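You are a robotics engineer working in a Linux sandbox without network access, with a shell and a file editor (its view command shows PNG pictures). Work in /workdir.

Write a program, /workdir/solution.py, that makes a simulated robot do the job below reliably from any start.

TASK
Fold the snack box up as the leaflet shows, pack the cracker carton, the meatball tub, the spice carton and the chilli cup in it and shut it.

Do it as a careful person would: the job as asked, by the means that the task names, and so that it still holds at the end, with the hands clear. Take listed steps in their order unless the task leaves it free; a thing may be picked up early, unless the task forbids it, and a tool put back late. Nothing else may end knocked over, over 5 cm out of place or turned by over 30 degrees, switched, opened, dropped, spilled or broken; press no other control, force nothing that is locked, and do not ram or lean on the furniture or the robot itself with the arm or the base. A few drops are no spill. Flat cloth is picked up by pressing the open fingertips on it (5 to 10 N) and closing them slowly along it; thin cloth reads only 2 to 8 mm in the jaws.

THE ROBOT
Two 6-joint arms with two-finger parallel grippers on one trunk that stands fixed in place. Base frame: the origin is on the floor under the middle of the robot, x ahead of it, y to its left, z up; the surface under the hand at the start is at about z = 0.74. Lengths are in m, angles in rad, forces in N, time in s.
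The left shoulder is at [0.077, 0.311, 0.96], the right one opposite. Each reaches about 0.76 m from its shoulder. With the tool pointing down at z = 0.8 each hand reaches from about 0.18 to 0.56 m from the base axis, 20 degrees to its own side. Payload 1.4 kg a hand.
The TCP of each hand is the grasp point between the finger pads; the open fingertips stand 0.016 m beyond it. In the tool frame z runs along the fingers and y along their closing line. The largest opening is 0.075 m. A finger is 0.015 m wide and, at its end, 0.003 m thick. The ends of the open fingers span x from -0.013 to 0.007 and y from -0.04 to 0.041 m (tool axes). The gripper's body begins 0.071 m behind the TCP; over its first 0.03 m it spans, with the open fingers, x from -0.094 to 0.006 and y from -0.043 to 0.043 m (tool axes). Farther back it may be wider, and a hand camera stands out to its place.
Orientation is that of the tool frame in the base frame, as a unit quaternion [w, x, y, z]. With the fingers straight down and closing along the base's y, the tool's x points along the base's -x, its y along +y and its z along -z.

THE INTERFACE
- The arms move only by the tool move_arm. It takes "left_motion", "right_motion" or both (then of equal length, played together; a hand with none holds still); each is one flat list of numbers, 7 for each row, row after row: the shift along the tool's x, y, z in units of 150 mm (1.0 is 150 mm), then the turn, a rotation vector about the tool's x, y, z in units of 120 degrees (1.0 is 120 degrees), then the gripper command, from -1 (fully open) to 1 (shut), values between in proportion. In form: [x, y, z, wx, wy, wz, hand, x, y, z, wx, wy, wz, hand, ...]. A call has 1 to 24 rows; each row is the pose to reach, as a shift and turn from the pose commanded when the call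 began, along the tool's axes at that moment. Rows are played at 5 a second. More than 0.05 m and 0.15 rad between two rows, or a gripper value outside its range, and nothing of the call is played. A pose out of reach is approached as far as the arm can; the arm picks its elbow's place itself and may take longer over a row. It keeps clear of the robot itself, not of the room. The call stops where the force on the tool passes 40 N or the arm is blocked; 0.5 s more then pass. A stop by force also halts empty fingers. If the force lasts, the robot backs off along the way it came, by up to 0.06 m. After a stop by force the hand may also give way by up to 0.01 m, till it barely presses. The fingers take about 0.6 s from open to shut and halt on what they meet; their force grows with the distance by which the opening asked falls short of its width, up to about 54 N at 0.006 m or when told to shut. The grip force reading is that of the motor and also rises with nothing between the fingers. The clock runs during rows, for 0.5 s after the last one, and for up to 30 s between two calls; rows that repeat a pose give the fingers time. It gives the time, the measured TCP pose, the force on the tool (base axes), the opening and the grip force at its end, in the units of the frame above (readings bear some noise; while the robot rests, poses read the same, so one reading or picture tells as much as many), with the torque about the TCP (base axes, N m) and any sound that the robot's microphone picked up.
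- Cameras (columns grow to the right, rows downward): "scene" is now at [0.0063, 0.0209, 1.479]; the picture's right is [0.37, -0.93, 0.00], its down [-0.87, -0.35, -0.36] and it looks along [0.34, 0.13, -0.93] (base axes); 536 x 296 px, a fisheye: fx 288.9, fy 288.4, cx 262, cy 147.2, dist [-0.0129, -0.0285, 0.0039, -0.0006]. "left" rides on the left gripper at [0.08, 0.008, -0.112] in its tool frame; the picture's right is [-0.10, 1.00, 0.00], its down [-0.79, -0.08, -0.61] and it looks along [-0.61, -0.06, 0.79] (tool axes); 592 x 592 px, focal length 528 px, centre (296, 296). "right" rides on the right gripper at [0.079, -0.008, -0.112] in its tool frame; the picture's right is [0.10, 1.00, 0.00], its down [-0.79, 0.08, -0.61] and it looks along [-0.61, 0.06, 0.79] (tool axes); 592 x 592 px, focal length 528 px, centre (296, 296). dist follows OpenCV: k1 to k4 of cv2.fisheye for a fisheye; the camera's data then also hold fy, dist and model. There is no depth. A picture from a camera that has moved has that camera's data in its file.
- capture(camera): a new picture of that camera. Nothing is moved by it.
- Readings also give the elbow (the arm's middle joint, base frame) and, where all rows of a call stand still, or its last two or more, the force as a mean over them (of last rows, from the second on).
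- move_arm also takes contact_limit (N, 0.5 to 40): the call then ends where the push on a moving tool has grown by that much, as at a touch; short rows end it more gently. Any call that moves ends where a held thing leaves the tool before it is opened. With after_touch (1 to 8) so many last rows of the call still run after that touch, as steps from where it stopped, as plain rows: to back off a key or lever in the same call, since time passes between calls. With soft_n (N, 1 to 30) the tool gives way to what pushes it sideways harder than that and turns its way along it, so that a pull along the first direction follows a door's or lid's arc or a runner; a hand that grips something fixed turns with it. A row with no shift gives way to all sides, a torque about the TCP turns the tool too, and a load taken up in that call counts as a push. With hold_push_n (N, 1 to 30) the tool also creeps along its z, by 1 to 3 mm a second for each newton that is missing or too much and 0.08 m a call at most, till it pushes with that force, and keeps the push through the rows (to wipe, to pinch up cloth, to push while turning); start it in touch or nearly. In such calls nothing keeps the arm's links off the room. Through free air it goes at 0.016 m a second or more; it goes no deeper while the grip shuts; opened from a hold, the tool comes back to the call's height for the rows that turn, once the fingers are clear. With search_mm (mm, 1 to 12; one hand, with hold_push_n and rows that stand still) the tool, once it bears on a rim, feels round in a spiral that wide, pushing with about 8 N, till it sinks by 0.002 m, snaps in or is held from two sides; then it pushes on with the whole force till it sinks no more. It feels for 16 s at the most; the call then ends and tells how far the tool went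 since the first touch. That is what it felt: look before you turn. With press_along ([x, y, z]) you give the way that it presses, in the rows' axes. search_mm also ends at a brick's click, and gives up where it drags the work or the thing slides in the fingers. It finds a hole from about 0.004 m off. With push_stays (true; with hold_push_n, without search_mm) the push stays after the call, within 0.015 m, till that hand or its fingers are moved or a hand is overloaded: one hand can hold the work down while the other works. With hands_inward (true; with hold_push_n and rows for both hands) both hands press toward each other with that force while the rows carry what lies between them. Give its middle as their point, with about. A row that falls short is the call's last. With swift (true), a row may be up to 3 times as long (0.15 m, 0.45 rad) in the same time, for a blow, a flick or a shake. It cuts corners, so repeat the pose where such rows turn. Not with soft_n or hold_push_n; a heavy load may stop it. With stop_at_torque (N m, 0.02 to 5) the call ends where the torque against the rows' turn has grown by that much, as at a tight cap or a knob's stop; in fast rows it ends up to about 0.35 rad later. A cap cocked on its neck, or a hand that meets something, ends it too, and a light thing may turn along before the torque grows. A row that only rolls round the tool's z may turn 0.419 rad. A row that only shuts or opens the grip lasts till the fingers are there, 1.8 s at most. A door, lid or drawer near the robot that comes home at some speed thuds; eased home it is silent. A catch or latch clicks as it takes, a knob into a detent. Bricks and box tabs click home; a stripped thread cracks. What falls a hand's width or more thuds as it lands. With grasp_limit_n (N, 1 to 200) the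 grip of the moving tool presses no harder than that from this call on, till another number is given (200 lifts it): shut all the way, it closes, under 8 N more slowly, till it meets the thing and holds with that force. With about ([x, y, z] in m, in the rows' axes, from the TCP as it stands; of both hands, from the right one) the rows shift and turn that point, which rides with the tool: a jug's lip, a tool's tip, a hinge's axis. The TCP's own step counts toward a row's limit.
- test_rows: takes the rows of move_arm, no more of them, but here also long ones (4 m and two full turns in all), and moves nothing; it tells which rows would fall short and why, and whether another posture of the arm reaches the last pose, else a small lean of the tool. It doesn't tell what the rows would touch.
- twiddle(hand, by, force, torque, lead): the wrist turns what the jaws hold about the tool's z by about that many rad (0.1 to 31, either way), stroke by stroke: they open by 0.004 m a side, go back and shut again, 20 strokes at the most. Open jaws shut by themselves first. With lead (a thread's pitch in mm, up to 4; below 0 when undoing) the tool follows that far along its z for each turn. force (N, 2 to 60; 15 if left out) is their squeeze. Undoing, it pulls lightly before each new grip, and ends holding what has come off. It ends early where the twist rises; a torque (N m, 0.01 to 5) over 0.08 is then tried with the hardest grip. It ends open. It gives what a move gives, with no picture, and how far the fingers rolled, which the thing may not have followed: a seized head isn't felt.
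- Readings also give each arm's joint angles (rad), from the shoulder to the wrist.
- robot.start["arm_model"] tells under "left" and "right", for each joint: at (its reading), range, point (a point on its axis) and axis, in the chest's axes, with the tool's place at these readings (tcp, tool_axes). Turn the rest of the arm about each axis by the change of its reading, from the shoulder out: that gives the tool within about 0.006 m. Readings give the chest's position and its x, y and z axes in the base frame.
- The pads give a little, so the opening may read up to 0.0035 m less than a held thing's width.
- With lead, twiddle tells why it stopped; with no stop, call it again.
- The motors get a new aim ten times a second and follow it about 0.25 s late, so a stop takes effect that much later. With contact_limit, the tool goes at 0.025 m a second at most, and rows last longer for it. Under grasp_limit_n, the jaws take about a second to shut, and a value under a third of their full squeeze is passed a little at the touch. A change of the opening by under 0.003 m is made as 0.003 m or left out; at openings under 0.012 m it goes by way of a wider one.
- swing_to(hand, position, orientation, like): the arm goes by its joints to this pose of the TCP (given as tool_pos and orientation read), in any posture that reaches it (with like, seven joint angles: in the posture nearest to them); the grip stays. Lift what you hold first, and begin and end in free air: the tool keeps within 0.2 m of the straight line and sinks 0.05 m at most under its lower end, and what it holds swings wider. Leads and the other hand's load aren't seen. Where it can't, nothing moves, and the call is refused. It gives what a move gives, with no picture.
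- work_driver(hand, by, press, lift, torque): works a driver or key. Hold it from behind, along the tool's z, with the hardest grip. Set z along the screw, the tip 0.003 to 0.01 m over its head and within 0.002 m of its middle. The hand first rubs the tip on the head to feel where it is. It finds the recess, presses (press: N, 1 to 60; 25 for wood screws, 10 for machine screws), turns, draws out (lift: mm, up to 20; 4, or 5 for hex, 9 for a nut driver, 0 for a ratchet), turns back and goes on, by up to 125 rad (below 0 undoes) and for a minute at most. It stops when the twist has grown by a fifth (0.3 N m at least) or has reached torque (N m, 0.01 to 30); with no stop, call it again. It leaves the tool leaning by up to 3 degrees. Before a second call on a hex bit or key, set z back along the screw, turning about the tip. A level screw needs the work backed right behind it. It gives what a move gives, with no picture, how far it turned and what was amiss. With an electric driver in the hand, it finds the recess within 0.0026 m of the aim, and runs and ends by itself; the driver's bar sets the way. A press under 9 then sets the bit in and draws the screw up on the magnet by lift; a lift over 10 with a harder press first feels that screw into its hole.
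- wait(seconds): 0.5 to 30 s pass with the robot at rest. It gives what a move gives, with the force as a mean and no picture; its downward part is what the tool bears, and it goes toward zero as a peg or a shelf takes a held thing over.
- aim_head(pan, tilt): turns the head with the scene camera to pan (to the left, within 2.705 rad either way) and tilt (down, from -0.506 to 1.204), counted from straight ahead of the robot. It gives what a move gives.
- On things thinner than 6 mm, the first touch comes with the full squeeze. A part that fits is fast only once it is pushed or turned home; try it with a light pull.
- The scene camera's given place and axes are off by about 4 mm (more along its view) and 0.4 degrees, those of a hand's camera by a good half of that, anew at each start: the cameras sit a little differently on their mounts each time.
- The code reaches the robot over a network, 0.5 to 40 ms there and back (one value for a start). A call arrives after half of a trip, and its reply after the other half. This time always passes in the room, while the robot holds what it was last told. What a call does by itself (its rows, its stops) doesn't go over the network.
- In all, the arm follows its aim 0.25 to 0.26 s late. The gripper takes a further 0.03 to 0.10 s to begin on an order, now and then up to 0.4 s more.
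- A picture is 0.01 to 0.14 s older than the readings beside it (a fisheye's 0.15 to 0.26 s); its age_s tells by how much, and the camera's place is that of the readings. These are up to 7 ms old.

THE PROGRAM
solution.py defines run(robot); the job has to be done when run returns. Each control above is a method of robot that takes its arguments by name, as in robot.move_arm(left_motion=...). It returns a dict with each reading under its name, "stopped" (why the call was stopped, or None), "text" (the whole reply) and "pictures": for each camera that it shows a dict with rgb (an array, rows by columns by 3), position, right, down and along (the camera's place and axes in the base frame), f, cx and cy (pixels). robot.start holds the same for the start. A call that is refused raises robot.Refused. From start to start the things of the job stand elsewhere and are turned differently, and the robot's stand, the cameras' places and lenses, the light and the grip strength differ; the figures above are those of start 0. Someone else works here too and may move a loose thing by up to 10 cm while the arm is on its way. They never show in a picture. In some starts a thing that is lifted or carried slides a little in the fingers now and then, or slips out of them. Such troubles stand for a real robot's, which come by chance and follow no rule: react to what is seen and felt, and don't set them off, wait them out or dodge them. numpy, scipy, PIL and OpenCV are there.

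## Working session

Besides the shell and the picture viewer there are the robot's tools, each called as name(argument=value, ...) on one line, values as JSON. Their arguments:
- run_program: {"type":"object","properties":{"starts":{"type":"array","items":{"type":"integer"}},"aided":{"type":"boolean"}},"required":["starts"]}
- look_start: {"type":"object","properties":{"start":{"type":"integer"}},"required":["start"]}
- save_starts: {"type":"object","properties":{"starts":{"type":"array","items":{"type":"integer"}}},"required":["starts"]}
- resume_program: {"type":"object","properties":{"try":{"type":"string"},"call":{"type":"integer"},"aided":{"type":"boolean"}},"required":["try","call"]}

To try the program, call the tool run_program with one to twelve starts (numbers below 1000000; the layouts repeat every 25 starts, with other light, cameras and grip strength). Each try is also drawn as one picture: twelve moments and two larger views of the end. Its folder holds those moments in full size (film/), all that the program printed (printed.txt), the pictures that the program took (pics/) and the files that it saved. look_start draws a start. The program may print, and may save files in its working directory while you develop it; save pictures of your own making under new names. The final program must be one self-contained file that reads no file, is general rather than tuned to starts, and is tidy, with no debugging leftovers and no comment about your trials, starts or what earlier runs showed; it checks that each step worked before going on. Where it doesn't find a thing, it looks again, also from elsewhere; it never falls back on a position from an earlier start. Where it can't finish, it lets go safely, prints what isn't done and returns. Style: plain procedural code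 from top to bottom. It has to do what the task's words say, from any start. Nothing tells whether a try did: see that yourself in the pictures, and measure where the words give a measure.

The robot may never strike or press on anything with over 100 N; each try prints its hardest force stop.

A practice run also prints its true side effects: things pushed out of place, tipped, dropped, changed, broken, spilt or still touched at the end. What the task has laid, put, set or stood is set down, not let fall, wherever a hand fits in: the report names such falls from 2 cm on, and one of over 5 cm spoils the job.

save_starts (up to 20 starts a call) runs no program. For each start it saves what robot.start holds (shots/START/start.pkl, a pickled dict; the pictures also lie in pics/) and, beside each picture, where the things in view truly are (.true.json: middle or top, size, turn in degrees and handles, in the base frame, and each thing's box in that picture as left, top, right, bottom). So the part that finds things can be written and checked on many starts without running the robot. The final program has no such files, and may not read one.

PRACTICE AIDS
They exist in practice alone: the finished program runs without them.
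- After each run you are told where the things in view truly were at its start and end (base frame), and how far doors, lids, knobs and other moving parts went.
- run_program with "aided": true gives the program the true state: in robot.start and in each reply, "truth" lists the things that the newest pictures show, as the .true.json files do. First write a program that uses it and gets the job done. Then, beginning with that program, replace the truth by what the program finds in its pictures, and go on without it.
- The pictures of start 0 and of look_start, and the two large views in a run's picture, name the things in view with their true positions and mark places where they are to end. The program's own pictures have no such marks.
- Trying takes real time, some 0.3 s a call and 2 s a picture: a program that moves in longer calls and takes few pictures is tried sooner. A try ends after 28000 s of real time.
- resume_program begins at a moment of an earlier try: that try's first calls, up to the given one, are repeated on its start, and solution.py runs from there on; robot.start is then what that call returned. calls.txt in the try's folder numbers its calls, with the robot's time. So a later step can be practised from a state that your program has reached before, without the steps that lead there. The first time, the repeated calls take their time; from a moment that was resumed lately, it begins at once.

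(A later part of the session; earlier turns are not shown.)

```bash
cd /workdir; cat solution.py | head -20; cat src/i_pack.py
```

```text
import sys; sys.path.insert(0,'/workdir/exp2')
from fall2 import run


# ------------------------------------------------------------------ seeing the goods

# name: length, width, height, the colour that it is printed with and its place in the box
GOODS = {"cracker carton": (66, 44, 24, (165, 50, 55), (-40, -37)), "meatball tub": (56, 56, 26, (55, 55, 55), (36, -41)),
         "spice carton": (52, 36, 22, (45, 125, 85), (40, 21)), "chilli cup": (44, 44, 24, (195, 95, 70), (-38, 25))}
CREAM = (200, 196, 185)
SHEEN = 45  # that the lamps add to a glossy top in a close view
WORKTOP = (500, 80), 400  # the middle of the area in which the head searches for the goods, and how far it reaches


def is_round(name):
    return GOODS[name][0] == GOODS[name][1]


def likeness(name, yaw, step, blur, sheen):
    """A picture of a good's top on a dark ground, the part of it that is to be compared, and the top alone."""
    length, width, _, ink, _ = GOODS[name]
    half = int((np.hypot(length, width * (not is_round(name))) / 2 + 6) / step)
    grid = step * (np.moveaxis(np.mgrid[:4 * half + 2, :4 * half + 2, :1], 0, -1)[:, :, 0] / 2 - half - 0.25) @ rot(Z, yaw)
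    u, v = 2 * abs(grid[..., 0]) / length, 2 * grid[..., 1] / width
    if is_round(name):
        beyond, writing = (np.hypot(u, v) - 1) * width / 2, np.hypot(u, v) < 0.64
        inked = np.select([abs(np.hypot(u, v) - 0.815) < 0.04, np.hypot(u, v) < 0.5], [1, 0.22])
    else:
        beyond, writing = np.maximum((u - 1) * length, (abs(v) - 1) * width) / 2, (u < 0.55) & (abs(v - 0.32) < 0.25)
        inked = np.select([writing, (u < 0.9) & (abs(v - 0.32) < 0.42), (u < 0.7) & (abs(v + 0.5) < 0.13)], [0.5, 0, 0.7], 1)
    colours = np.where(beyond[..., None] < 0, CREAM + inked[..., None] * (vec(*ink) - CREAM) + sheen, 70)
    return [cv2.resize(np.float32(image), None, fx=0.5, fy=0.5, interpolation=cv2.INTER_AREA)
            for image in (cv2.GaussianBlur(colours, (0, 0), 2 * blur / step), (beyond < 2 * blur) & ~writing, beyond < -blur)]


def match_good(view, name, middle, reach, floor, yaws):
    """The place (x, y, yaw) within reach of the middle at which the view looks most like a good on this floor, and how much."""
    top = vec(*middle[:2], TABLE + floor + GOODS[name][2])
    blur = max(1.15, 0.9 * np.linalg.norm(top - camera_pose(view)[0]) / view["lens"]["f"])
    (step, sheen), results = (2, 0) if view["camera"] == "scene" else (0.8, SHEEN), []
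    count = int((reach + 46) / step)
    pixels = project(view, top + step * np.moveaxis(np.mgrid[-count:count + 1, -count:count + 1, :1], 0, -1)[:, :, 0])
    image, clear = cv2.GaussianBlur(sample(view["rgb"], pixels) + 3, (0, 0), 1 / step), np.float32(sample(view["clear"], pixels))

    def pattern(rgb):
        return rgb[..., 2] / cv2.GaussianBlur(rgb[..., 1] + rgb[..., 2], (0, 0), 4 * blur / step) - 0.5

    def mean(plane, weights):
        return cv2.matchTemplate(plane, weights / weights.sum(), cv2.TM_CCORR)

    seen = pattern(image)
    for yaw in yaws[:1] if is_round(name) else yaws:
        colours, compared, alone = likeness(name, yaw, step, blur, sheen)
        wanted = pattern(colours) - np.average(pattern(colours), weights=compared)
        spreads = (mean(seen**2, compared) - mean(seen, compared)**2 + 3e-4) * np.average(wanted**2, weights=compared)
        score = cv2.matchTemplate(seen, wanted * compared, cv2.TM_CCORR) / compared.sum() / np.sqrt(spreads)
        tint = np.log([mean(image[..., i], alone) / np.average(colours[..., i], weights=alone) for i in range(3)])
        score -= np.maximum(0, np.ptp(tint, axis=0) - 0.15) + 2 * np.maximum(0, 0.85 - mean(clear, alone))
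        cell = vec(*np.unravel_index(score.argmax(), score.shape))
        results.append((score.max(), *top[:2] + step * (cell + len(alone) // 2 - count), yaw))
    return vec(*max(results)[1:]), max(results)[0]


def floor_at(place):
    if (abs(to_box(vec(*place[:2], TABLE))[:2]) < (BASE_X, BASE_Y)).all():
        return CARD
    return BOARD_TOP * (cv2.pointPolygonTest(S["board"], tuple(place[:2]), False) > 0)


def sight(view, name, near, reach, least=0.57):
    """The place of an upright good in a hand's view, or None where it is not within reach of this place."""
    place = match_good(view, name, near, reach, floor_at(near), range(0, 360, 10))[0]
    place, score = match_good(view, name, place, 12, floor_at(place), place[2] + np.arange(-7.5, 8, 1.5))
    return place if score > least else None


def find_goods(lost=None):
    """See from the head roughly where the board is, and the goods that are not packed or are lost."""
    park()
    view = snap("scene")
    S["board"] = find_board(view)
    S["things"]["board"] = board_points(35)
    for name in GOODS:
        if name == lost or not is_packed(name):
            S["goods"][name] = match_good(view, name, *WORKTOP, BOARD_TOP, range(0, 360, 10))[0]


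def views_of(place, count, steep):
    """The left hand's views of a place: first the handiest, then each from as far round from the others as can be."""
    spot, here, sides = vec(*place[:2], TABLE + 30), read_joints("left"), []
    goals = outlooks("left", [spot], 30, (190, 300), steep)
    goals.sort(key=lambda goal: np.linalg.norm(joints_for("left", goal) - here))
    options = [(unit(tcp_of(goal) + goal["axes"] @ S["mount"]["left"][0] - spot), goal) for goal in goals]
    while options and len(sides) < count:
        side, goal = options.pop(np.argmin([max([-1] + [side @ other for other in sides]) for side, _ in options]))
        view = snap_from("left", goal)
        if view:
            sides.append(side)
            yield view


def locate(name):
    """Measure with the left hand's camera where a good stands. Tells whether it is upright near where it is thought to be."""
    for view in views_of(S["goods"][name], 3, 0.8):
        place = sight(view, name, S["goods"][name], 100)
        if place is not None:
            S["goods"][name] = place
            return True
    return False


def good_points(name):
    """Points round a good's sides, in the base frame."""
    (length, width, height, _, _), place = GOODS[name], S["goods"][name]
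    outline = CIRCLE if is_round(name) else np.clip(1.5 * np.vstack([CIRCLE, CIRCLE @ rot(Z, 15)]), -1, 1)
    outline = (outline * vec(length, width, 0) / 2) @ rot(Z, place[2]).T + vec(*place[:2], TABLE + floor_at(place))
    return np.vstack([outline + level * height * Z for level in (0.4, 1)])


def is_packed(name):
    """Whether the good stands in the box, clear of where the wings and the flap go in."""
    points = to_box(good_points(name))[:, :2] if name in S["goods"] else np.inf
    return bool(np.all((points > vec(-81, -76)) & (points < vec(81, 57))))


# ------------------------------------------------------------------ seeking a good that may have fallen

# between which hues, saturations and brightnesses each good's body shows, and its lid or label
SHADES = {"cracker carton": ((-20, 0.3, 0.2), (17, 1, 9)), "meatball tub": ((-60, 0, 0), (60, 1, 0.45)),
          "spice carton": ((65, 0.25, 0), (175, 1, 9)), "chilli cup": ((11, 0.6, 0.3), (35, 1, 9))}
PALE = (-60, 0, 0.5), (300, 0.62, 9)


def skin(name):
    """Points all over a good, from its middle, their normals and whether they lie on its pale lid or label."""
    length, width, height = GOODS[name][:3]

    def beyond(x, y, z):
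        tapered = np.hypot(x, y) - width / 2 + 0.15 * (height / 2 - z)
        side = tapered if is_round(name) else np.maximum(abs(x) - length / 2, abs(y) - width / 2)
        return np.maximum(side, abs(z) - height / 2)

    points = np.random.default_rng(0).uniform(-34, 34, (40000, 3))
    points = points[abs(beyond(*points.T)) < 0.5][:400]
    normals, (x, y, z) = unit(np.transpose([beyond(*(points + way / 9).T) - beyond(*points.T) for way in (X, Y, Z)])), points.T
    label = (normals[:, 2] > 0.9) & (abs(x / length) < 0.45) & (abs(y / width - 0.16) < 0.21)
    return points, normals, z > height / 2 - 4 if is_round(name) else label


def clear_of_box(view):
    """The pixels of a hand's view in which no panel hides what lies at the goods' height."""
    (eye, axes), lens, size = camera_pose(view), view["lens"], len(view["rgb"])
    rows, columns = np.mgrid[4:size:8, 4:size:8]
    rays = np.c_[columns.ravel() - lens["cx"], rows.ravel() - lens["cy"], [lens["f"]] * rows.size] @ axes.T
    free = first_hit(placed_panels(), eye, eye + rays * (TABLE + 20 - eye[2]) / np.minimum(rays[:, 2:], -1))[1] > 0
    return cv2.resize(np.uint8(free).reshape(rows.shape), (size, size))


def evidence(view, name):
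    """How much each pixel speaks for the good's body, and how much for its pale parts; what is hidden says nothing."""
    hsv = cv2.cvtColor(view["rgb"], cv2.COLOR_RGB2HSV)
    hsv[..., 0] = ((hsv[..., 0] + 60) % 360 - 60) * (hsv[..., 1] > 0.25)
    hsv[..., 2] /= np.percentile(hsv[view["clear"] > 0, 2], 70)
    masks = [cv2.inRange(hsv, *shades) * view["clear"] for shades in (SHADES[name], PALE)]
    body, lid = (cv2.morphologyEx(mask, cv2.MORPH_TOPHAT, np.ones((110, 110))) > 0 for mask in masks)
    shown = body | (view["clear"] * clear_of_box(view) > 0)
    return [cv2.GaussianBlur(np.float32(shown * image), (0, 0), 2)
            for image in (np.where(body, 1, -0.6), np.select([body, lid, masks[1] > 0], [0, 0.4, 0.1], -0.8))]


def fit_solid(views, name, near, reach, count=1500):
    """The middle and the axes with which a good, lying in any way, best explains the views, and how well it does.

    Poses are sown where the views show the good's colour; the best are then varied less and less.
    """
    (points, normals, pale), chance = skin(name), np.random.default_rng(0)
    images, flips = [evidence(view, name) for view in views], Rotation.create_group("O").as_matrix()
    middles = vec(*near[:2], TABLE + 40) + chance.uniform(-1, 1, (20 * count, 3)) * (reach, reach, 30)
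    votes = sum(np.sqrt(sample(cv2.blur(np.float32(body > 0), (70, 70)), project(view, middles[None]))[0] + 0.01)
                for view, (body, _) in zip(views, images))
    middles, turns = middles[np.argsort(-votes)[:count]], Rotation.random(count, chance).as_matrix()
    for spread in np.geomspace(12, 0.6, 16):
        spots, facing, gains, areas = middles[:, None] + points @ turns.swapaxes(1, 2), normals @ turns.swapaxes(1, 2), 0, 0
        for view, (body, lid) in zip(views, images):
            pixels, area = project(view, spots), np.einsum("npi,ni->np", facing, unit(camera_pose(view)[0] - middles)).clip(0)
            gains += (area * np.where(pale, sample(lid, pixels), sample(body, pixels))).sum(1)
            areas += area.sum(1)
        parents = np.repeat(np.argsort(-gains)[:count // 15], 15)
        best = middles[parents[0]], turns[parents[0]], (gains / areas)[parents[0]]
        middles = np.maximum(middles[parents] + chance.normal(0, spread, (count, 3)), (-np.inf, -np.inf, TABLE + 10))
        turns = Rotation.from_rotvec(chance.normal(0, spread / 35, (count, 3))).as_matrix() @ turns[parents]
        turns[::4] = turns[::4] @ chance.choice(flips, len(turns[::4]))
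    return best


def trace(name):
    """The middle and the axes of a good that lies in any way near where it is thought to be, or None."""
    views, middle = [], S["goods"][name]
    for count, reach, least in ((3, 100, 0.15), (4, 30, 0.28)):
        views += views_of(middle, count, 0.6)
        middle, axes, share = fit_solid(views, name, middle, reach) if views else (None, None, 0)
        if share < least:
            return None
    return middle, axes


def places_to_search(name):
    yield S["goods"][name]
    find_goods(name)
    yield S["goods"][name]
    yield S["box"]
    yield from (S["board"] + S["board"].mean(0)) / 2
    yield from np.linspace(S["box"][:2], S["board"].mean(0), 4)[1:3]


# ------------------------------------------------------------------ packing

GRIP_HEIGHT = 9  # of the fingertips over a good's foot
GRIP_FORCE = 10  # what the light cartons bear


def round_good(place, toward, by, width):
    """The aim that has the jaws round a good; the gripper leans toward a bearing with its camera underneath."""
    axes, height = lean(toward, by, -90), floor_at(place) + GRIP_HEIGHT + max(0, by - 30) / 2
    return aim(vec(*place[:2], TABLE + height) + 4 * axes[:, 2] * [1, 1, 0], axes, width)


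def grips(name):
    """The widths across which a good can be gripped, each with the bearings on its top that are square to the closing line."""
    length, width = GOODS[name][:2]
    return [(width, range(0, 360, 15))] if is_round(name) else [(width, (0, 180)), (length, (90, 270))]


def margins(name, width):
    """A function that is zero where an aim leaves the arm room to its limits and to all but this good, else less."""
    others = [good_points(other) for other in GOODS if other != name]
    room = room_around("left", min(OPEN, width), [S["things"]["leaflet"], board_points(BOARD_TOP + 3), *others])
    return lambda goal: min(0, spare("left", goal) - 0.14, (room(joints_for("left", goal)) - 3) / 100)


def carrying(pick, put):
    """The way from over one place to over the other, high only near the box's walls."""
    inward, back = (shoulder("left") - pick["tip"]) * [1, 1, 0], (pick["tip"] - put["tip"]) * [1, 1, 0]
    lifted = moved(pick, (45 if np.linalg.norm(to_box(pick["tip"])[:2]) > 200 else 72) * Z)
    return [lifted, dict(lifted, tip=lifted["tip"] + unit(inward) * max(0, np.linalg.norm(inward) - 470)),
            dict(put, tip=put["tip"] + 0.45 * back + 72 * Z), moved(put, 68 * Z)]


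def along_way(margin, pick, put):
    way = carrying(pick, put)
    return min(margin(goal) for goal in steps(way[0], way, 60, 20))


def plan_transfer(name):
    """The aims that pick the good up and put it down with the same lean, and the place that it then has."""
    place, target, plans = S["goods"][name], from_box([*GOODS[name][4], 0]), []
    for span, turns in grips(name):
        wide, narrow = margins(name, span + 18), margins(name, span + 8)
        for by in range(15, 50, 3):
            picks = [(wide(goal) - abs(wrap(place[2] + turn - bearing(shoulder("left") - goal["tip"]))) / 2e4, turn, goal)
                     for turn in turns for goal in [round_good(place, place[2] + turn, by, span)]]
            puts = [(narrow(goal) - abs(toward - 90) / 2e3 * (not is_round(name)) - abs(toward - 105) / 2e4, toward, goal)
                    for toward in range(90, 136 if is_round(name) else 103, 3)
                    for goal in [round_good(target, S["box"][2] + toward, by, span)]]
            (first, turn, pick), (second, toward, put) = (max(options, key=lambda option: option[0]) for options in (picks, puts))
            packed = vec(*target[:2], S["box"][2] + toward - turn)
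            plans.append((first + second + along_way(wide, pick, put) - by / 2e3 - 0.02 * (span > 60), pick, put, packed))
    return max(plans, key=lambda plan: plan[0])[1:]


def free_spot(name):
    """A handy point of the board with no other good near it."""
    others = KDTree(np.vstack([good_points(other) for other in GOODS if other != name]))

    def worth(point):
        room = min(60, others.query(point)[0], 10 + cv2.pointPolygonTest(S["board"], tuple(point[:2]), True))
        return room - abs(np.linalg.norm((point - shoulder("left"))[:2]) - 340) / 20

    return max(board_points(BOARD_TOP), key=worth)


def plan_righting(name, middle, frame):
    """The aims that pick up a good that lies so and set it on the board so nearly upright that it comes to stand."""
    (length, width, height, _, _), spot, plans = GOODS[name], free_spot(name), []
    for span, turns in grips(name):
        margin, pairs = margins(name, span + 18), []

        def options(point, turn, towards, leans):
            goals = [(by, aim(point + 4 * axes[:, 2], axes, span)) for toward in towards for by in leans
                     for axes in [turn @ lean(toward, by, -90)] if axes[2, 2] < -0.5]
            rated = [(min(margin(goal), margin(backed(goal, 50))), by, goal) for by, goal in goals]
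            return [(room, by, goal, joints_for("left", goal)) for room, by, goal in rated if room > -0.07]

        puts = options(spot + 22 * Z, np.eye(3), range(0, 360, 30), range(-36, 46, 9))
        for first, before, pick, start in options(middle, frame, turns, range(-180, 180, 9)):
            for second, after, put, end in puts:
                tilt = np.radians(abs(wrap(before - after)))
                rise = ((length + width - span) * np.sin(tilt) + height * abs(np.cos(tilt))) / 2
                awkward = tilt**2 + abs(pick["axes"][2, 1]) + 0.4 * pick["axes"][2, 2] + np.linalg.norm(end - start) / 10
                pairs.append((first + second - awkward / 20, pick, dict(put, tip=put["tip"] + (rise - 21) * Z)))
        for worth, pick, put in sorted(pairs, key=lambda pair: -pair[0])[:40]:
            plans.append((worth + margin(put) + along_way(margin, pick, put), pick, put))
    if not plans:
        raise Trouble("the " + name + " lies where the hand can't take it")
    return max(plans, key=lambda plan: plan[0])[1:]


def opened(goal, by=18):
    return dict(goal, width=min(OPEN, goal["width"] + by), squeeze=0)


def come_to(pick):
    """Bring the open jaws in front of the good that this aim grips."""
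    set_jaws("left", opened(pick)["width"])
    swing("left", moved(backed(opened(pick), 50), 12 * Z), rest=3)


def set_down(goal):
    """Lower the held good to this aim and let go of it."""
    move("left", [moved(goal, 12 * Z)], step=12, persist=0)
    move("left", [moved(goal, -1.5 * Z, force=-0.7 * Z)], step=4, rest=1, persist=0)
    loose = opened(dict(goal, tip=read_tip("left")), 8)
    move("left", [loose], rest=2)
    move("left", [moved(loose, 20 * Z), moved(loose, 68 * Z)], step=14)


def take_along(name, pick, put):
    """Close the jaws on a good, carry it and set it down; if it can't go there, it is put back."""
    span = pick["width"]
    pick, put = (dict(goal, squeeze=span) for goal in (pick, put))
    move("left", [pick], rest=9, grasp_limit_n=GRIP_FORCE)
    if not -(5 if is_round(name) else 9) < read_width("left") - span < 3:
        raise Trouble("the jaws did not close on the " + name)
    try:
        move("left", carrying(pick, put), step=20, rest=2, persist=0)
        if read_width("left") < span - 10:
            raise Trouble("the " + name + " slipped out")
        if not box_in_place():
            raise Trouble("the box is not where it was")
    except Trouble:
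        if read_width("left") > span - 10:
            move("left", carrying(pick, put)[1::-1], step=20, persist=0)
            set_down(pick)
        raise
    finally:
        S["goods"][name] = vec(*read_tip("left")[:2], 0)
    set_down(put)


def transfer(name):
    """Take an upright good from where it was seen to its place in the box."""
    pick, put, packed = plan_transfer(name)
    place, closing = S["goods"][name], pick["axes"][:, 1]
    come_to(pick)
    seen = sight(snap("left"), name, place, 20, 0.4)
    if seen is None or np.linalg.norm((seen - place) * [1, 1, not is_round(name)]) > 10:
        raise Trouble("the " + name + " is not where it was")
    pick["tip"] += closing * (closing[:2] @ (seen - place)[:2])
    move("left", [moved(opened(pick), z * Z) for z in (30, 0)], step=10, rest=1)
    take_along(name, pick, put)
    S["goods"][name] = packed


def stand_up(name, middle, axes):
    """Stand a good that lies so on the board, unless it is upright and rests on nothing else."""
    S["goods"][name] = vec(*middle[:2], 0)
    if axes[2, 2] < 0.95 or middle[2] > TABLE + floor_at(middle) + GOODS[name][2] / 2 + 9:
        pick, put = plan_righting(name, middle, axes)
        come_to(pick)
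        move("left", [backed(opened(pick), 40), opened(pick)], step=10, rest=1)
        take_along(name, pick, put)


def seek(name):
    """Search everywhere for a good that may have fallen or been moved, and stand it up. Tells whether it was found."""
    for near in places_to_search(name):
        S["goods"][name] = vec(*near[:2], 0)
        pose = trace(name)
        if pose:
            stand_up(name, *pose)
        if pose or locate(name):
            return True
    return False
```

```bash
cd /workdir; cat src/k_job.py; cat exp2/fall2.py; cat exp2/dev.py
```

```text
# ------------------------------------------------------------------ the job

# For each stage of the work: between which places (x, y, yaw) the box is to stand, and how far it then reaches toward the board.
STATIONS = {"near side": ((385, -255, -5), (410, -215, 5), 225), "far side": ((360, -255, -5), (400, -215, 5), 225),
            "roll": ((355, -215, -5), (390, -185, 5), 118), "back": ((355, -235, -5), (390, -195, 5), 105),
            "far wing": ((363, -215, -23), (387, -185, -13), 105), "near wing": ((413, -205, -8), (437, -175, 2), 105),
            "packing": ((360, -175, -3), (385, -145, 10), 97), "shutting": ((345, -205, -8), (415, -130, 14), 85)}


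def station(stage):
    """The limits of the box's place at a stage of the work: in the hands' reach, on the table, clear of board and leaflet."""
    low, high = np.array(STATIONS[stage][:2], float)
    high[1] = min(high[1], S["board"][:, 1].min() - STATIONS[stage][2])
    low[1] = min(low[1], high[1] - 25)
    if stage == "near side":
        low[0] = max(low[0], S["edge"] + 162)
        high[0] = low[0] + 28
    high[0] = np.clip(S["things"]["leaflet"][:, 0].min() - 160, low[0] + 16, high[0])
    return low, high


def free_hands():
    """Let go with both hands, last with the one that holds the box down."""
    for hand in sorted(HANDS, key=lambda hand: -S["aim"][hand]["force"][2]):
        try:
            let_go(hand)
        except Trouble as trouble:
            print("While letting go:", trouble)


def attempt(panels, step, *arguments):
    """Do a step that moves the box or these panels, free the hands if it goes wrong, and see what came of it."""
    before = dict(S["angles"])
    try:
        step(*arguments)
    except Trouble as trouble:
        print("Trying again:", trouble)
        free_hands()
    look([name for name in CREASES if name in panels or abs(S["angles"][name] - before[name]) > 10], before)


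def bring_to(stage):
    """Move the box till it stands where this stage wants it; each try allows for what the last one missed."""
    low, high = station(stage)
    target = middle = (low + high) / 2
    for tries in range(7):
        leeway = max(4 * (stage == S["stage"]), tries) * vec(3, 3, 1)
        if (S["box"] > low - leeway).all() and (S["box"] < high + leeway).all():
            S["stage"] = stage
            return
        attempt([], shift_box, target)
        miss = target - S["box"]
        target = middle + 0.7 * miss * (abs(miss) < (25, 25, 8)).all()
    raise Trouble("the box could not be moved to where it can be worked on")


def fold(panel, least, stage, step, *arguments):
    """Repeat a step till the panel stands at the least angle."""
    for _ in range(4):
        if S["angles"][panel] < least:
            if stage:
                bring_to(stage)
            attempt([panel], step, *arguments)
    if S["angles"][panel] < least:
        raise Trouble("the " + panel + " does not stay folded")


def learn_hands(count):
    """Calibrate both hands on the flat blank, and once more if the blank was moved meanwhile."""
    for _ in range(4):
        find_box([S["angles"]])
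        was, errors = S["box"], {camera: known.copy() for camera, known in S["errors"].items()}
        try:
            for hand in HANDS:
                calibrate(hand, count)
                park()
            find_box([S["angles"]])
            if (abs(S["box"] - was) < (2.5, 2.5, 1)).all():
                S["calibrated"] = True
                return
        except Trouble as trouble:
            print("Trying again:", trouble)
        S["errors"] = errors
    raise Trouble("the hands' cameras could not be calibrated")


def get_ready():
    survey()
    learn_hands(6)
    bring_to("near side")
    learn_hands(11)


def fold_wings(least):
    for end in ENDS:
        fold(end + " wing", 42, end + " wing", turn_wing, end)
        fold(end + " wing", least, end + " wing", flatten_wing, end)


def fold_sides(slack=0):
    for end in ("near", "far"):
        fold(end + " side", 13, end + " side", lift_side, end)
        fold(end + " side", 70 - slack, end + " side", raise_side, end)
    for end in ENDS:
        fold(end + " front ear", 68 - slack, "far side", turn_front_ear, end)


def fold_up():
    """The leaflet's steps, in its order, up to the open box."""
    fold_sides()
    for _ in range(8):
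        if not is_rolled():
            fold_sides(15)
        if S["angles"]["front wall"] < 30:
            bring_to("far side")
            attempt(["front wall"], raise_front_wall)
        elif not (is_rolled() and S["seated"]):
            bring_to("roll")
            attempt(ROLLED, reseat_tabs if is_rolled() else roll_front_wall)
    if not is_rolled():
        raise Trouble("the front wall does not stay rolled")
    S["angles"].update({end + panel: 90 for end in ENDS for panel in (" side", " front ear")})
    for end in ENDS:
        fold(end + " back ear", 60, "back", turn_back_ear, end)
        fold(end + " back ear", 84, "back", flatten_back_ear, end)
    fold("back wall", 15, "back", raise_back_wall)
    fold("lid", 28, "back", raise_lid)
    fold_wings(87)
    fold("flap", 45, "near wing", turn_flap)


def pack(name):
    """Bring a good into the box, unless it is seen there already; one that may have fallen in is set down anew."""
    troubled = False
    for tries in range(9):
        try:
            if troubled or not locate(name):
                if not seek(name):
                    break
                if not locate(name):
                    continue
            if is_packed(name) and (tries > 4 or not troubled):
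                return
            if tries < 8:
                transfer(name)
            troubled = False
        except Trouble as trouble:
            print("Trying again:", trouble)
            troubled = True
            free_hands()
            look()
            bring_to("packing")
    raise Trouble("the " + name + " is not seen in the box")


def pack_goods():
    """Pack the goods one by one, then see that they all still stand as they should."""
    bring_to("packing")
    find_goods()
    for name in [*GOODS, *GOODS]:
        pack(name)
    park()


def shut_box():
    """Shut the lid and see that it is down and stays so."""
    for _ in range(5):
        if S["angles"]["back wall"] < 65:
            fold_wings(84)
            bring_to("shutting")
        fold("flap", 40, None, turn_flap)
        S["home"] = False
        attempt(SHUT, press_lid if is_shut() else shut_lid)
        if S["home"] and is_shut() and lid_covers_goods():
            return
    raise Trouble("the lid does not stay shut")


def run(robot):
    """Do the job stage by stage; where that can't be done, let go and tell what is left."""
    to_do = {"finding the box": get_ready, "folding it up": fold_up, "packing the goods": pack_goods, "shutting it": shut_box}
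    try:
        begin(robot)
        for stage in list(to_do):
            to_do[stage]()
            del to_do[stage]
        print("The box is folded, packed and shut.")
        park()
    except Exception as trouble:
        free_hands()
        print("Stopped because", trouble, "- not done:", ", ".join(to_do) or "parking the arms")
"whole runs in which each good is dropped or tipped once"
import dev,os
from dev import *
g=dev
def truth(name):
    t=D['truth'][name]; return vec(*t['centre'])*1000+vec(*S.get('gauge',vec(0,0,0))[:2],0),t['tilt']
REC=[]
_fs=g.fit_solid
def fit_solid(views,name,near,reach):
    m,F,s=r=_fs(views,name,near,reach); c,tilt=truth(name)
    print(D['n'],'solid',name[:3],len(views),'%.2f'%s,'err',(m-c).round(),'tilt %.0f/%d'%(np.degrees(np.arccos(F[2,2].clip(-1,1))),tilt),'toward %.0f'%bearing(F[:,2]))
    pickle.dump(REC,open('rec.pkl','wb')); return r
g.fit_solid=fit_solid
_sn=g.snap
def snap(camera):
    v=_sn(camera)
    if camera=='left' and 'trace' in where():
        REC.append((D['n'],D.get('case'),pack_view(v),{k:copy.deepcopy(S[k]) for k in('errors','mount','box','board','angles','lens','gauge','goods') if k in S},{k:x for k,x in S['reply'].items() if k.startswith(('left_','right_'))},{n:D['truth'].get(n) for n in GOODS}))
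    return v
g.snap=snap
_pr=g.plan_righting
def plan_righting(name,mid,face):
    t=time.time(); pick,put=_pr(name,mid,face); n=put['axes']@pick['axes'].T@face[:,2]; m=margins(name,pick['width']+18)
    print('  plan span',pick['width'],'tool',(100*pick['axes'][:,2]).round(),'->',(100*put['axes'][:,2]).round(),'left tilt %.0f'%np.degrees(np.arccos(n[2].clip(-1,1))),'margins %.2f %.2f %.2f'%(m(pick),m(put),along_way(m,pick,put)),'%.0fs'%(time.time()-t)); return pick,put
g.plan_righting=plan_righting
def tip_over(name,inbox,rng):
    l,w,h=GOODS[name][:3]; place=S['goods'][name]; mid=vec(*place[:2],TABLE+floor_at(place)+h/2); B=board_points(BOARD_TOP)
    others=KDTree(np.vstack([good_points(o) for o in GOODS if o!=name])); M={s:margins(name,s+18) for s,_ in grips(name)}
    for _ in range(5000):
        span,turns=grips(name)[int(rng.random()<0.4 and not is_round(name))]; turn=rng.choice(turns)
        before,after=[(-33,45),(45,-33)][rng.integers(2)]
        ax=rot(Z,place[2])@lean(turn,before,-90); pick=aim(mid+4*ax[:,2]+3*Z,ax,span)
        if spare('left',pick)<0.1: continue
        spot=from_box([*rng.uniform(-50,50,2),0]) if inbox else B[rng.integers(len(B))]+vec(0,-rng.uniform(0,120),0)
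        spot[2]=TABLE+floor_at(spot)+(l+w-span)/2+5+15*inbox
        if others.query(spot-15*Z)[0]<30: continue
        ax=lean(rng.uniform(0,360),after,-90); put=aim(spot+4*ax[:,2],ax,span)
        if spare('left',put)<0.1: continue
        m=M[span]
        if min(m(pick),m(backed(pick,50)),m(put))>-0.03 and along_way(m,pick,put)>-0.03: break
    else: return False
    come_to(pick); move("left", [backed(opened(pick), 40), opened(pick)], step=10, rest=1); g.take_along(name,pick,put); return True
def slip(name,rng,y):
    pick,put,_=plan_transfer(name); come_to(pick); move("left",[moved(opened(pick),z*Z) for z in (30,0)],step=10,rest=1)
    pick,put=(dict(x,squeeze=x['width']) for x in(pick,put)); move("left",[pick],rest=9,grasp_limit_n=GRIP_FORCE)
    way=steps(pick,carrying(pick,put),20,5.5); k=int(np.argmin([abs(to_box(w['tip'])[1]-y)+100*(i<3) for i,w in enumerate(way)]))
    aside=from_box([rng.uniform(-25,25),0,0])-from_box([0,0,0]); way=[dict(w,tip=w['tip']+aside*min(1,i/k)) for i,w in enumerate(way[:k+1])]
    play({'left':way+[dict(way[-1],tip=way[-1]['tip']+(way[-1]['tip']-way[-2]['tip'])*[.5,.5,0],width=75,squeeze=0)]*3}); S['goods'][name]=vec(*read_tip('left')[:2],0)
_tr=g.transfer; DONE=set()
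def transfer(name):
    if name in DONE or not ON[0]: return _tr(name)
    DONE.add(name); rng=np.random.default_rng(int(abs(S['box'][0])*1000)+len(DONE)); mode=rng.choice(['side','side','boxside','wall','wall','in']); 
    if 'side' in mode and not tip_over(name,mode=='boxside',rng): mode='wall'
    if 'side' not in mode: slip(name,rng,rng.uniform(60,110) if mode=='wall' else rng.uniform(-40,50))
    D['case']=(len(DONE),name,mode); g.snap('scene'); c,tilt=truth(name); print('\nCASE',D['n'],name,mode,'box frame',to_box(c).round(),'tilt',tilt)
    raise Trouble('upset')
g.transfer=transfer; ON=[True]
_pg=g.pack_goods
def pack_goods():
    try: _pg()
    finally: print('RESULT',[(n[:3],to_box(truth(n)[0]).round(),truth(n)[1]) for n in GOODS])
g.pack_goods=pack_goods
def run(robot): dev.go(robot,most=9,cheat=False)
"""dev harness: loads src/*.py into one namespace, logs calls with the truth, saves state after every look"""
import sys,glob,pickle,copy,traceback,time,os
for _f in sorted(glob.glob('/workdir/src/*.py')): exec(compile(open(_f).read(),_f,'exec'),globals())
np.set_printoptions(precision=1,suppress=True,linewidth=200)
D={}
NM={'Sf':'far side','Sn':'near side','Eff':'far front ear','Efn':'near front ear','FW':'front wall','WT':'wall top','IW':'inner wall','Ebf':'far back ear','Ebn':'near back ear','BW':'back wall','L':'lid','Wf':'far wing','Wn':'near wing','LF':'flap'}
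AB={v:k for k,v in NM.items()}
SH={'right side':'Sn','left side':'Sf','right front ear':'Efn','left front ear':'Eff','right back ear':'Ebn','left back ear':'Ebf','front wall':'FW','wall top':'WT','inner wall':'IW','back wall':'BW','lid':'L','lid flap':'LF','right lid wing':'Wn','left lid wing':'Wf'}
def true_angles(T=None): T=T or D['truth']; return {NM[v]:T['snack box '+k]['now'] for k,v in SH.items() if 'snack box '+k in T}
def true_box(T=None): b=(T or D['truth'])['snack box']; return vec(b['centre'][0]*1000,b['centre'][1]*1000,wrap(b['yaw']-180))
def where():
    return '>'.join(f'{f.name}:{f.lineno}' for f in traceback.extract_stack() if '/src/' in f.filename and f.name not in('move','play','run','attempt','fold','fold_up','call','get_ready'))
def state(T=None):
    T=T or D['truth']
    if 'snack box' not in T: return ''
    A=true_angles(T); return ' '.join(f'{k}={A[v]:.0f}' for k,v in NM.items() if abs(A.get(v,0))>0.6)+' box %.0f %.0f y%.0f'%tuple(true_box(T))+' z%.0f t%s'%(T['snack box']['centre'][2]*1000-741,T['snack box']['tilt'])
_call=call
def call(name,**a):
    r=_call(name,**a); D['n']+=1
    for t in r.get('truth',[]): D['truth'][t['name']]=t
    e={k:v for k,v in r.items() if k not in('pictures','arm_model','truth','text')}; e.update(n=D['n'],name=name,truth=dict(D['truth']),where=where(),sent0=dict(S.get('sent',{})),args=a)
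    if name=='move_arm':
        try: e['hands']={h:(to_box(read_tip(h)),to_box(read_tip(h,1)),to_box(read_tip(h,-1)),read_width(h),r[h+'_grasp_force']) for h in HANDS}; e['moved']=[h for h in HANDS if h+'_motion' in a]
        except KeyError: pass
    if name=='capture': D['last']=r['pictures'][a['camera']]
    D['log'].append(e)
    if name in('move_arm','swing_to','wait'):
        for l in r['text'].split('\n'):
            if l and not l.startswith(('left_','right_','chest','head','time_s','left joints','right joints','truth','stops so far')): print('\n  >>',D['n'],e['where'],l[:110])
    return r
_play=play
def play(ways,*a,**k):
    _play(ways,*a,**k)
    if D['log']: D['log'][-1]['push']={h:(read_push(h,S['aim'][h]['finger'])@rot(Z,S['box'][2]),to_box(S['aim'][h]['tip']),S['aim'][h]['finger']) for h in HANDS}
def plain(): return copy.deepcopy({k:v for k,v in S.items() if k not in('robot','reply')})
def mark(tag=''):
    D['marks'][D['n']]=(plain(),{k:v for k,v in S['reply'].items() if k not in('pictures','text','truth')},dict(D['truth']),D['fold'])
def pack_view(v): return dict(camera=v['camera'],picture=dict(v['lens'],rgb=cv2.imencode('.png',v['lens']['rgb'])[1]),clear=np.packbits(v['clear']))
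_fit=fit_box
def fit_box(views,doubtful):
    s=plain(); ok=_fit(views,doubtful)
    if not os.environ.get('DRY'): pickle.dump((s,[pack_view(v) for v in views],doubtful,dict(D['truth'])),open('fit%03d.pkl'%D['n'],'wb'))
    if not ok: print('  fit not borne out',len(views),support(views),[(AB[n],support(views,rims_of(family(n)))) for n in doubtful])
    return ok
_look=look
def look(doubtful=(),before=None):
    t=time.time()
    try: _look(doubtful,before)
    except Trouble as e:
        if not D['truth'] or not D['cheat']: raise
        print('  LOOK FAILED',e)
    if D['truth']:
        A=true_angles(); err={AB[n]:round(S['angles'][n]-A[n]) for n in A if abs(S['angles'][n]-A[n])>3}
        off=S['box']-true_box()-(S.get('gauge',0))
        print(D['n'],'t=%.0f'%S['reply']['time_s'],state(),'| off',off,err or '','%.0fs'%(time.time()-t))
        if D['cheat'] and S['calibrated']:
            S['angles'].update({n:A[n] for n in A if abs(S['angles'][n]-A[n])>6})
            if (abs(off)>[8,8,3]).any(): print('  CHEAT pose'); S['box']=true_box()+S.get('gauge',0)
    else: print(D['n'],'t=%.0f'%S['reply']['time_s'],' '.join(f"{k}={S['angles'][v]:.0f}" for k,v in NM.items() if abs(S['angles'][v])>2),'box',S['box'])
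    mark()
_cal=calibrate
def calibrate(h,c):
    t=time.time(); v=_cal(h,c); e=S['errors'][h]
    if D['truth']: S['gauge']=S['box']-true_box()
    print(D['n'],'cal',h,len(v),support(v),'joints',np.degrees(e[:6]),'base',e[12:15],'lag',np.degrees(S['lag'][h]).round(2),'nudge %.2f'%np.std([x['nudge'][:3] for x in v]),'%.0fs'%(time.time()-t))
_survey=survey
def survey():
    _survey(); L=S['things']['leaflet']; print(D['n'],'survey edge',S['edge'],'board low %.0f'%S['board'][:,1].min(),'leaflet',L[0,:2],L[-41,:2],'box',S['box'],state()); mark()
_attempt=attempt
def attempt(panels,step,*a):
    key=(step.__name__,str(a)); D['tries'][key]=D['tries'].get(key,0)+1
    if step.__name__ not in('shift_box',) and D['tries'][key]>D['most']: raise Trouble('dev: too many tries of %s'%(key,))
    print('#',D['n'],step.__name__,*[np.round(x) if isinstance(x,np.ndarray) else x for x in a],end=' '); return _attempt(panels,step,*a)
_fold=fold
def fold(panel,*a):
    D['fold']+=1
    if D['stop'] and D['stop']==a[2].__name__: raise Trouble('dev stop')
    if S['angles']['inner wall']<90 or 'front' not in panel: _fold(panel,*a)
def good_truth(name): t=D['truth'].get(name); return vec(1000*t['centre'][0],1000*t['centre'][1],t['yaw']),round(t['foot_top_z'][0]*1000-740),t['tilt']
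_sight=sight
def sight(view,name,near,reach,*a):
    p=_sight(view,name,near,reach,*a); s=match_good(view,name,p,3,floor_at(p),[p[2]])[1] if p is not None else match_good(view,name,near,reach,floor_at(near),range(0,360,10))[1]
    o=''
    if name in D['truth']:
        t,z,tilt=good_truth(name); o='z%d t%s '%(z,tilt)
        if p is not None: e=p-t-S.get('gauge',0); e[2]=wrap(e[2])*(not is_round(name)); o+='err %s'%e
    print(D['n'],'sight',name[:3],'%.2f'%s,o,'' if p is None or floor_at(p)!=CARD else 'in box %s'%to_box(vec(*p[:2],0))[:2]); return p
_pack=pack
def pack(name):
    _pack(name); mark(); print(D['n'],'t=%.0f'%S['reply']['time_s'],'packed',name)
def go(robot,at=None,cheat=True,stop=None,body=None,most=2):
    if not os.environ.get('DRY'): sys.stdout=open('log.txt','w',buffering=1)
    D.update(n=0,log=[],truth={},marks={},fold=0,first=0,cheat=cheat,stop=stop,tries={},most=most); t=time.time(); g=globals()
    for x in robot.start.get('truth',[]): D['truth'][x['name']]=x
    if at:
        D['marks']={k:v for k,v in pickle.load(open(glob.glob(f'/workdir/runs/{at[0]}*')[0]+'/marks.pkl','rb')).items() if k<=at[1]}
        s,r,D['truth'],D['first']=copy.deepcopy(D['marks'][at[1]]); D['n']=at[1]
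        g['begin']=lambda robot:(S.update(goods={}),S.update(s),S.update(robot=robot,reply=robot.start if 'left_tool_pos' in robot.start else r))
        if D['first']: g['get_ready']=lambda:None
    try:
        if body: begin(robot); body()
        else: run(robot)
    except Exception as e: print('FAIL',e,'' if isinstance(e,Trouble) else traceback.format_exc()[-900:])
    finally:
        print('END',D['n'],'t=%.0f'%S['reply']['time_s'],'real %.0fs'%(time.time()-t),state())
        pickle.dump(D['marks'],open('marks.pkl','wb')); pickle.dump(D['log'],open('log.pkl','wb'))
_bip=box_in_place
def box_in_place():
    log=[]; g=globals(); sup=g['support']
    def spy(*a): r=sup(*a); log.append(r); return r
    g['support']=spy
    try: ok=_bip()
    finally: g['support']=sup
    off=(S['box']-true_box()-S.get('gauge',0)) if D['truth'] else 0
    D['log'][-1]['bip']=(ok,log,off)
    if not ok: print('  bip',log,off,end=' ')
    return ok
_lcg=lid_covers_goods
def lid_covers_goods():
    view=snap('scene'); v=sample(np.float32(card_mask(view)), project(view, from_box(np.moveaxis(np.mgrid[-75:76:5, -65:66:5, 53:54], 0, -1)[:, :, 0]))).mean()
    print(D['n'],'cover %.3f'%v); return _lcg()
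```

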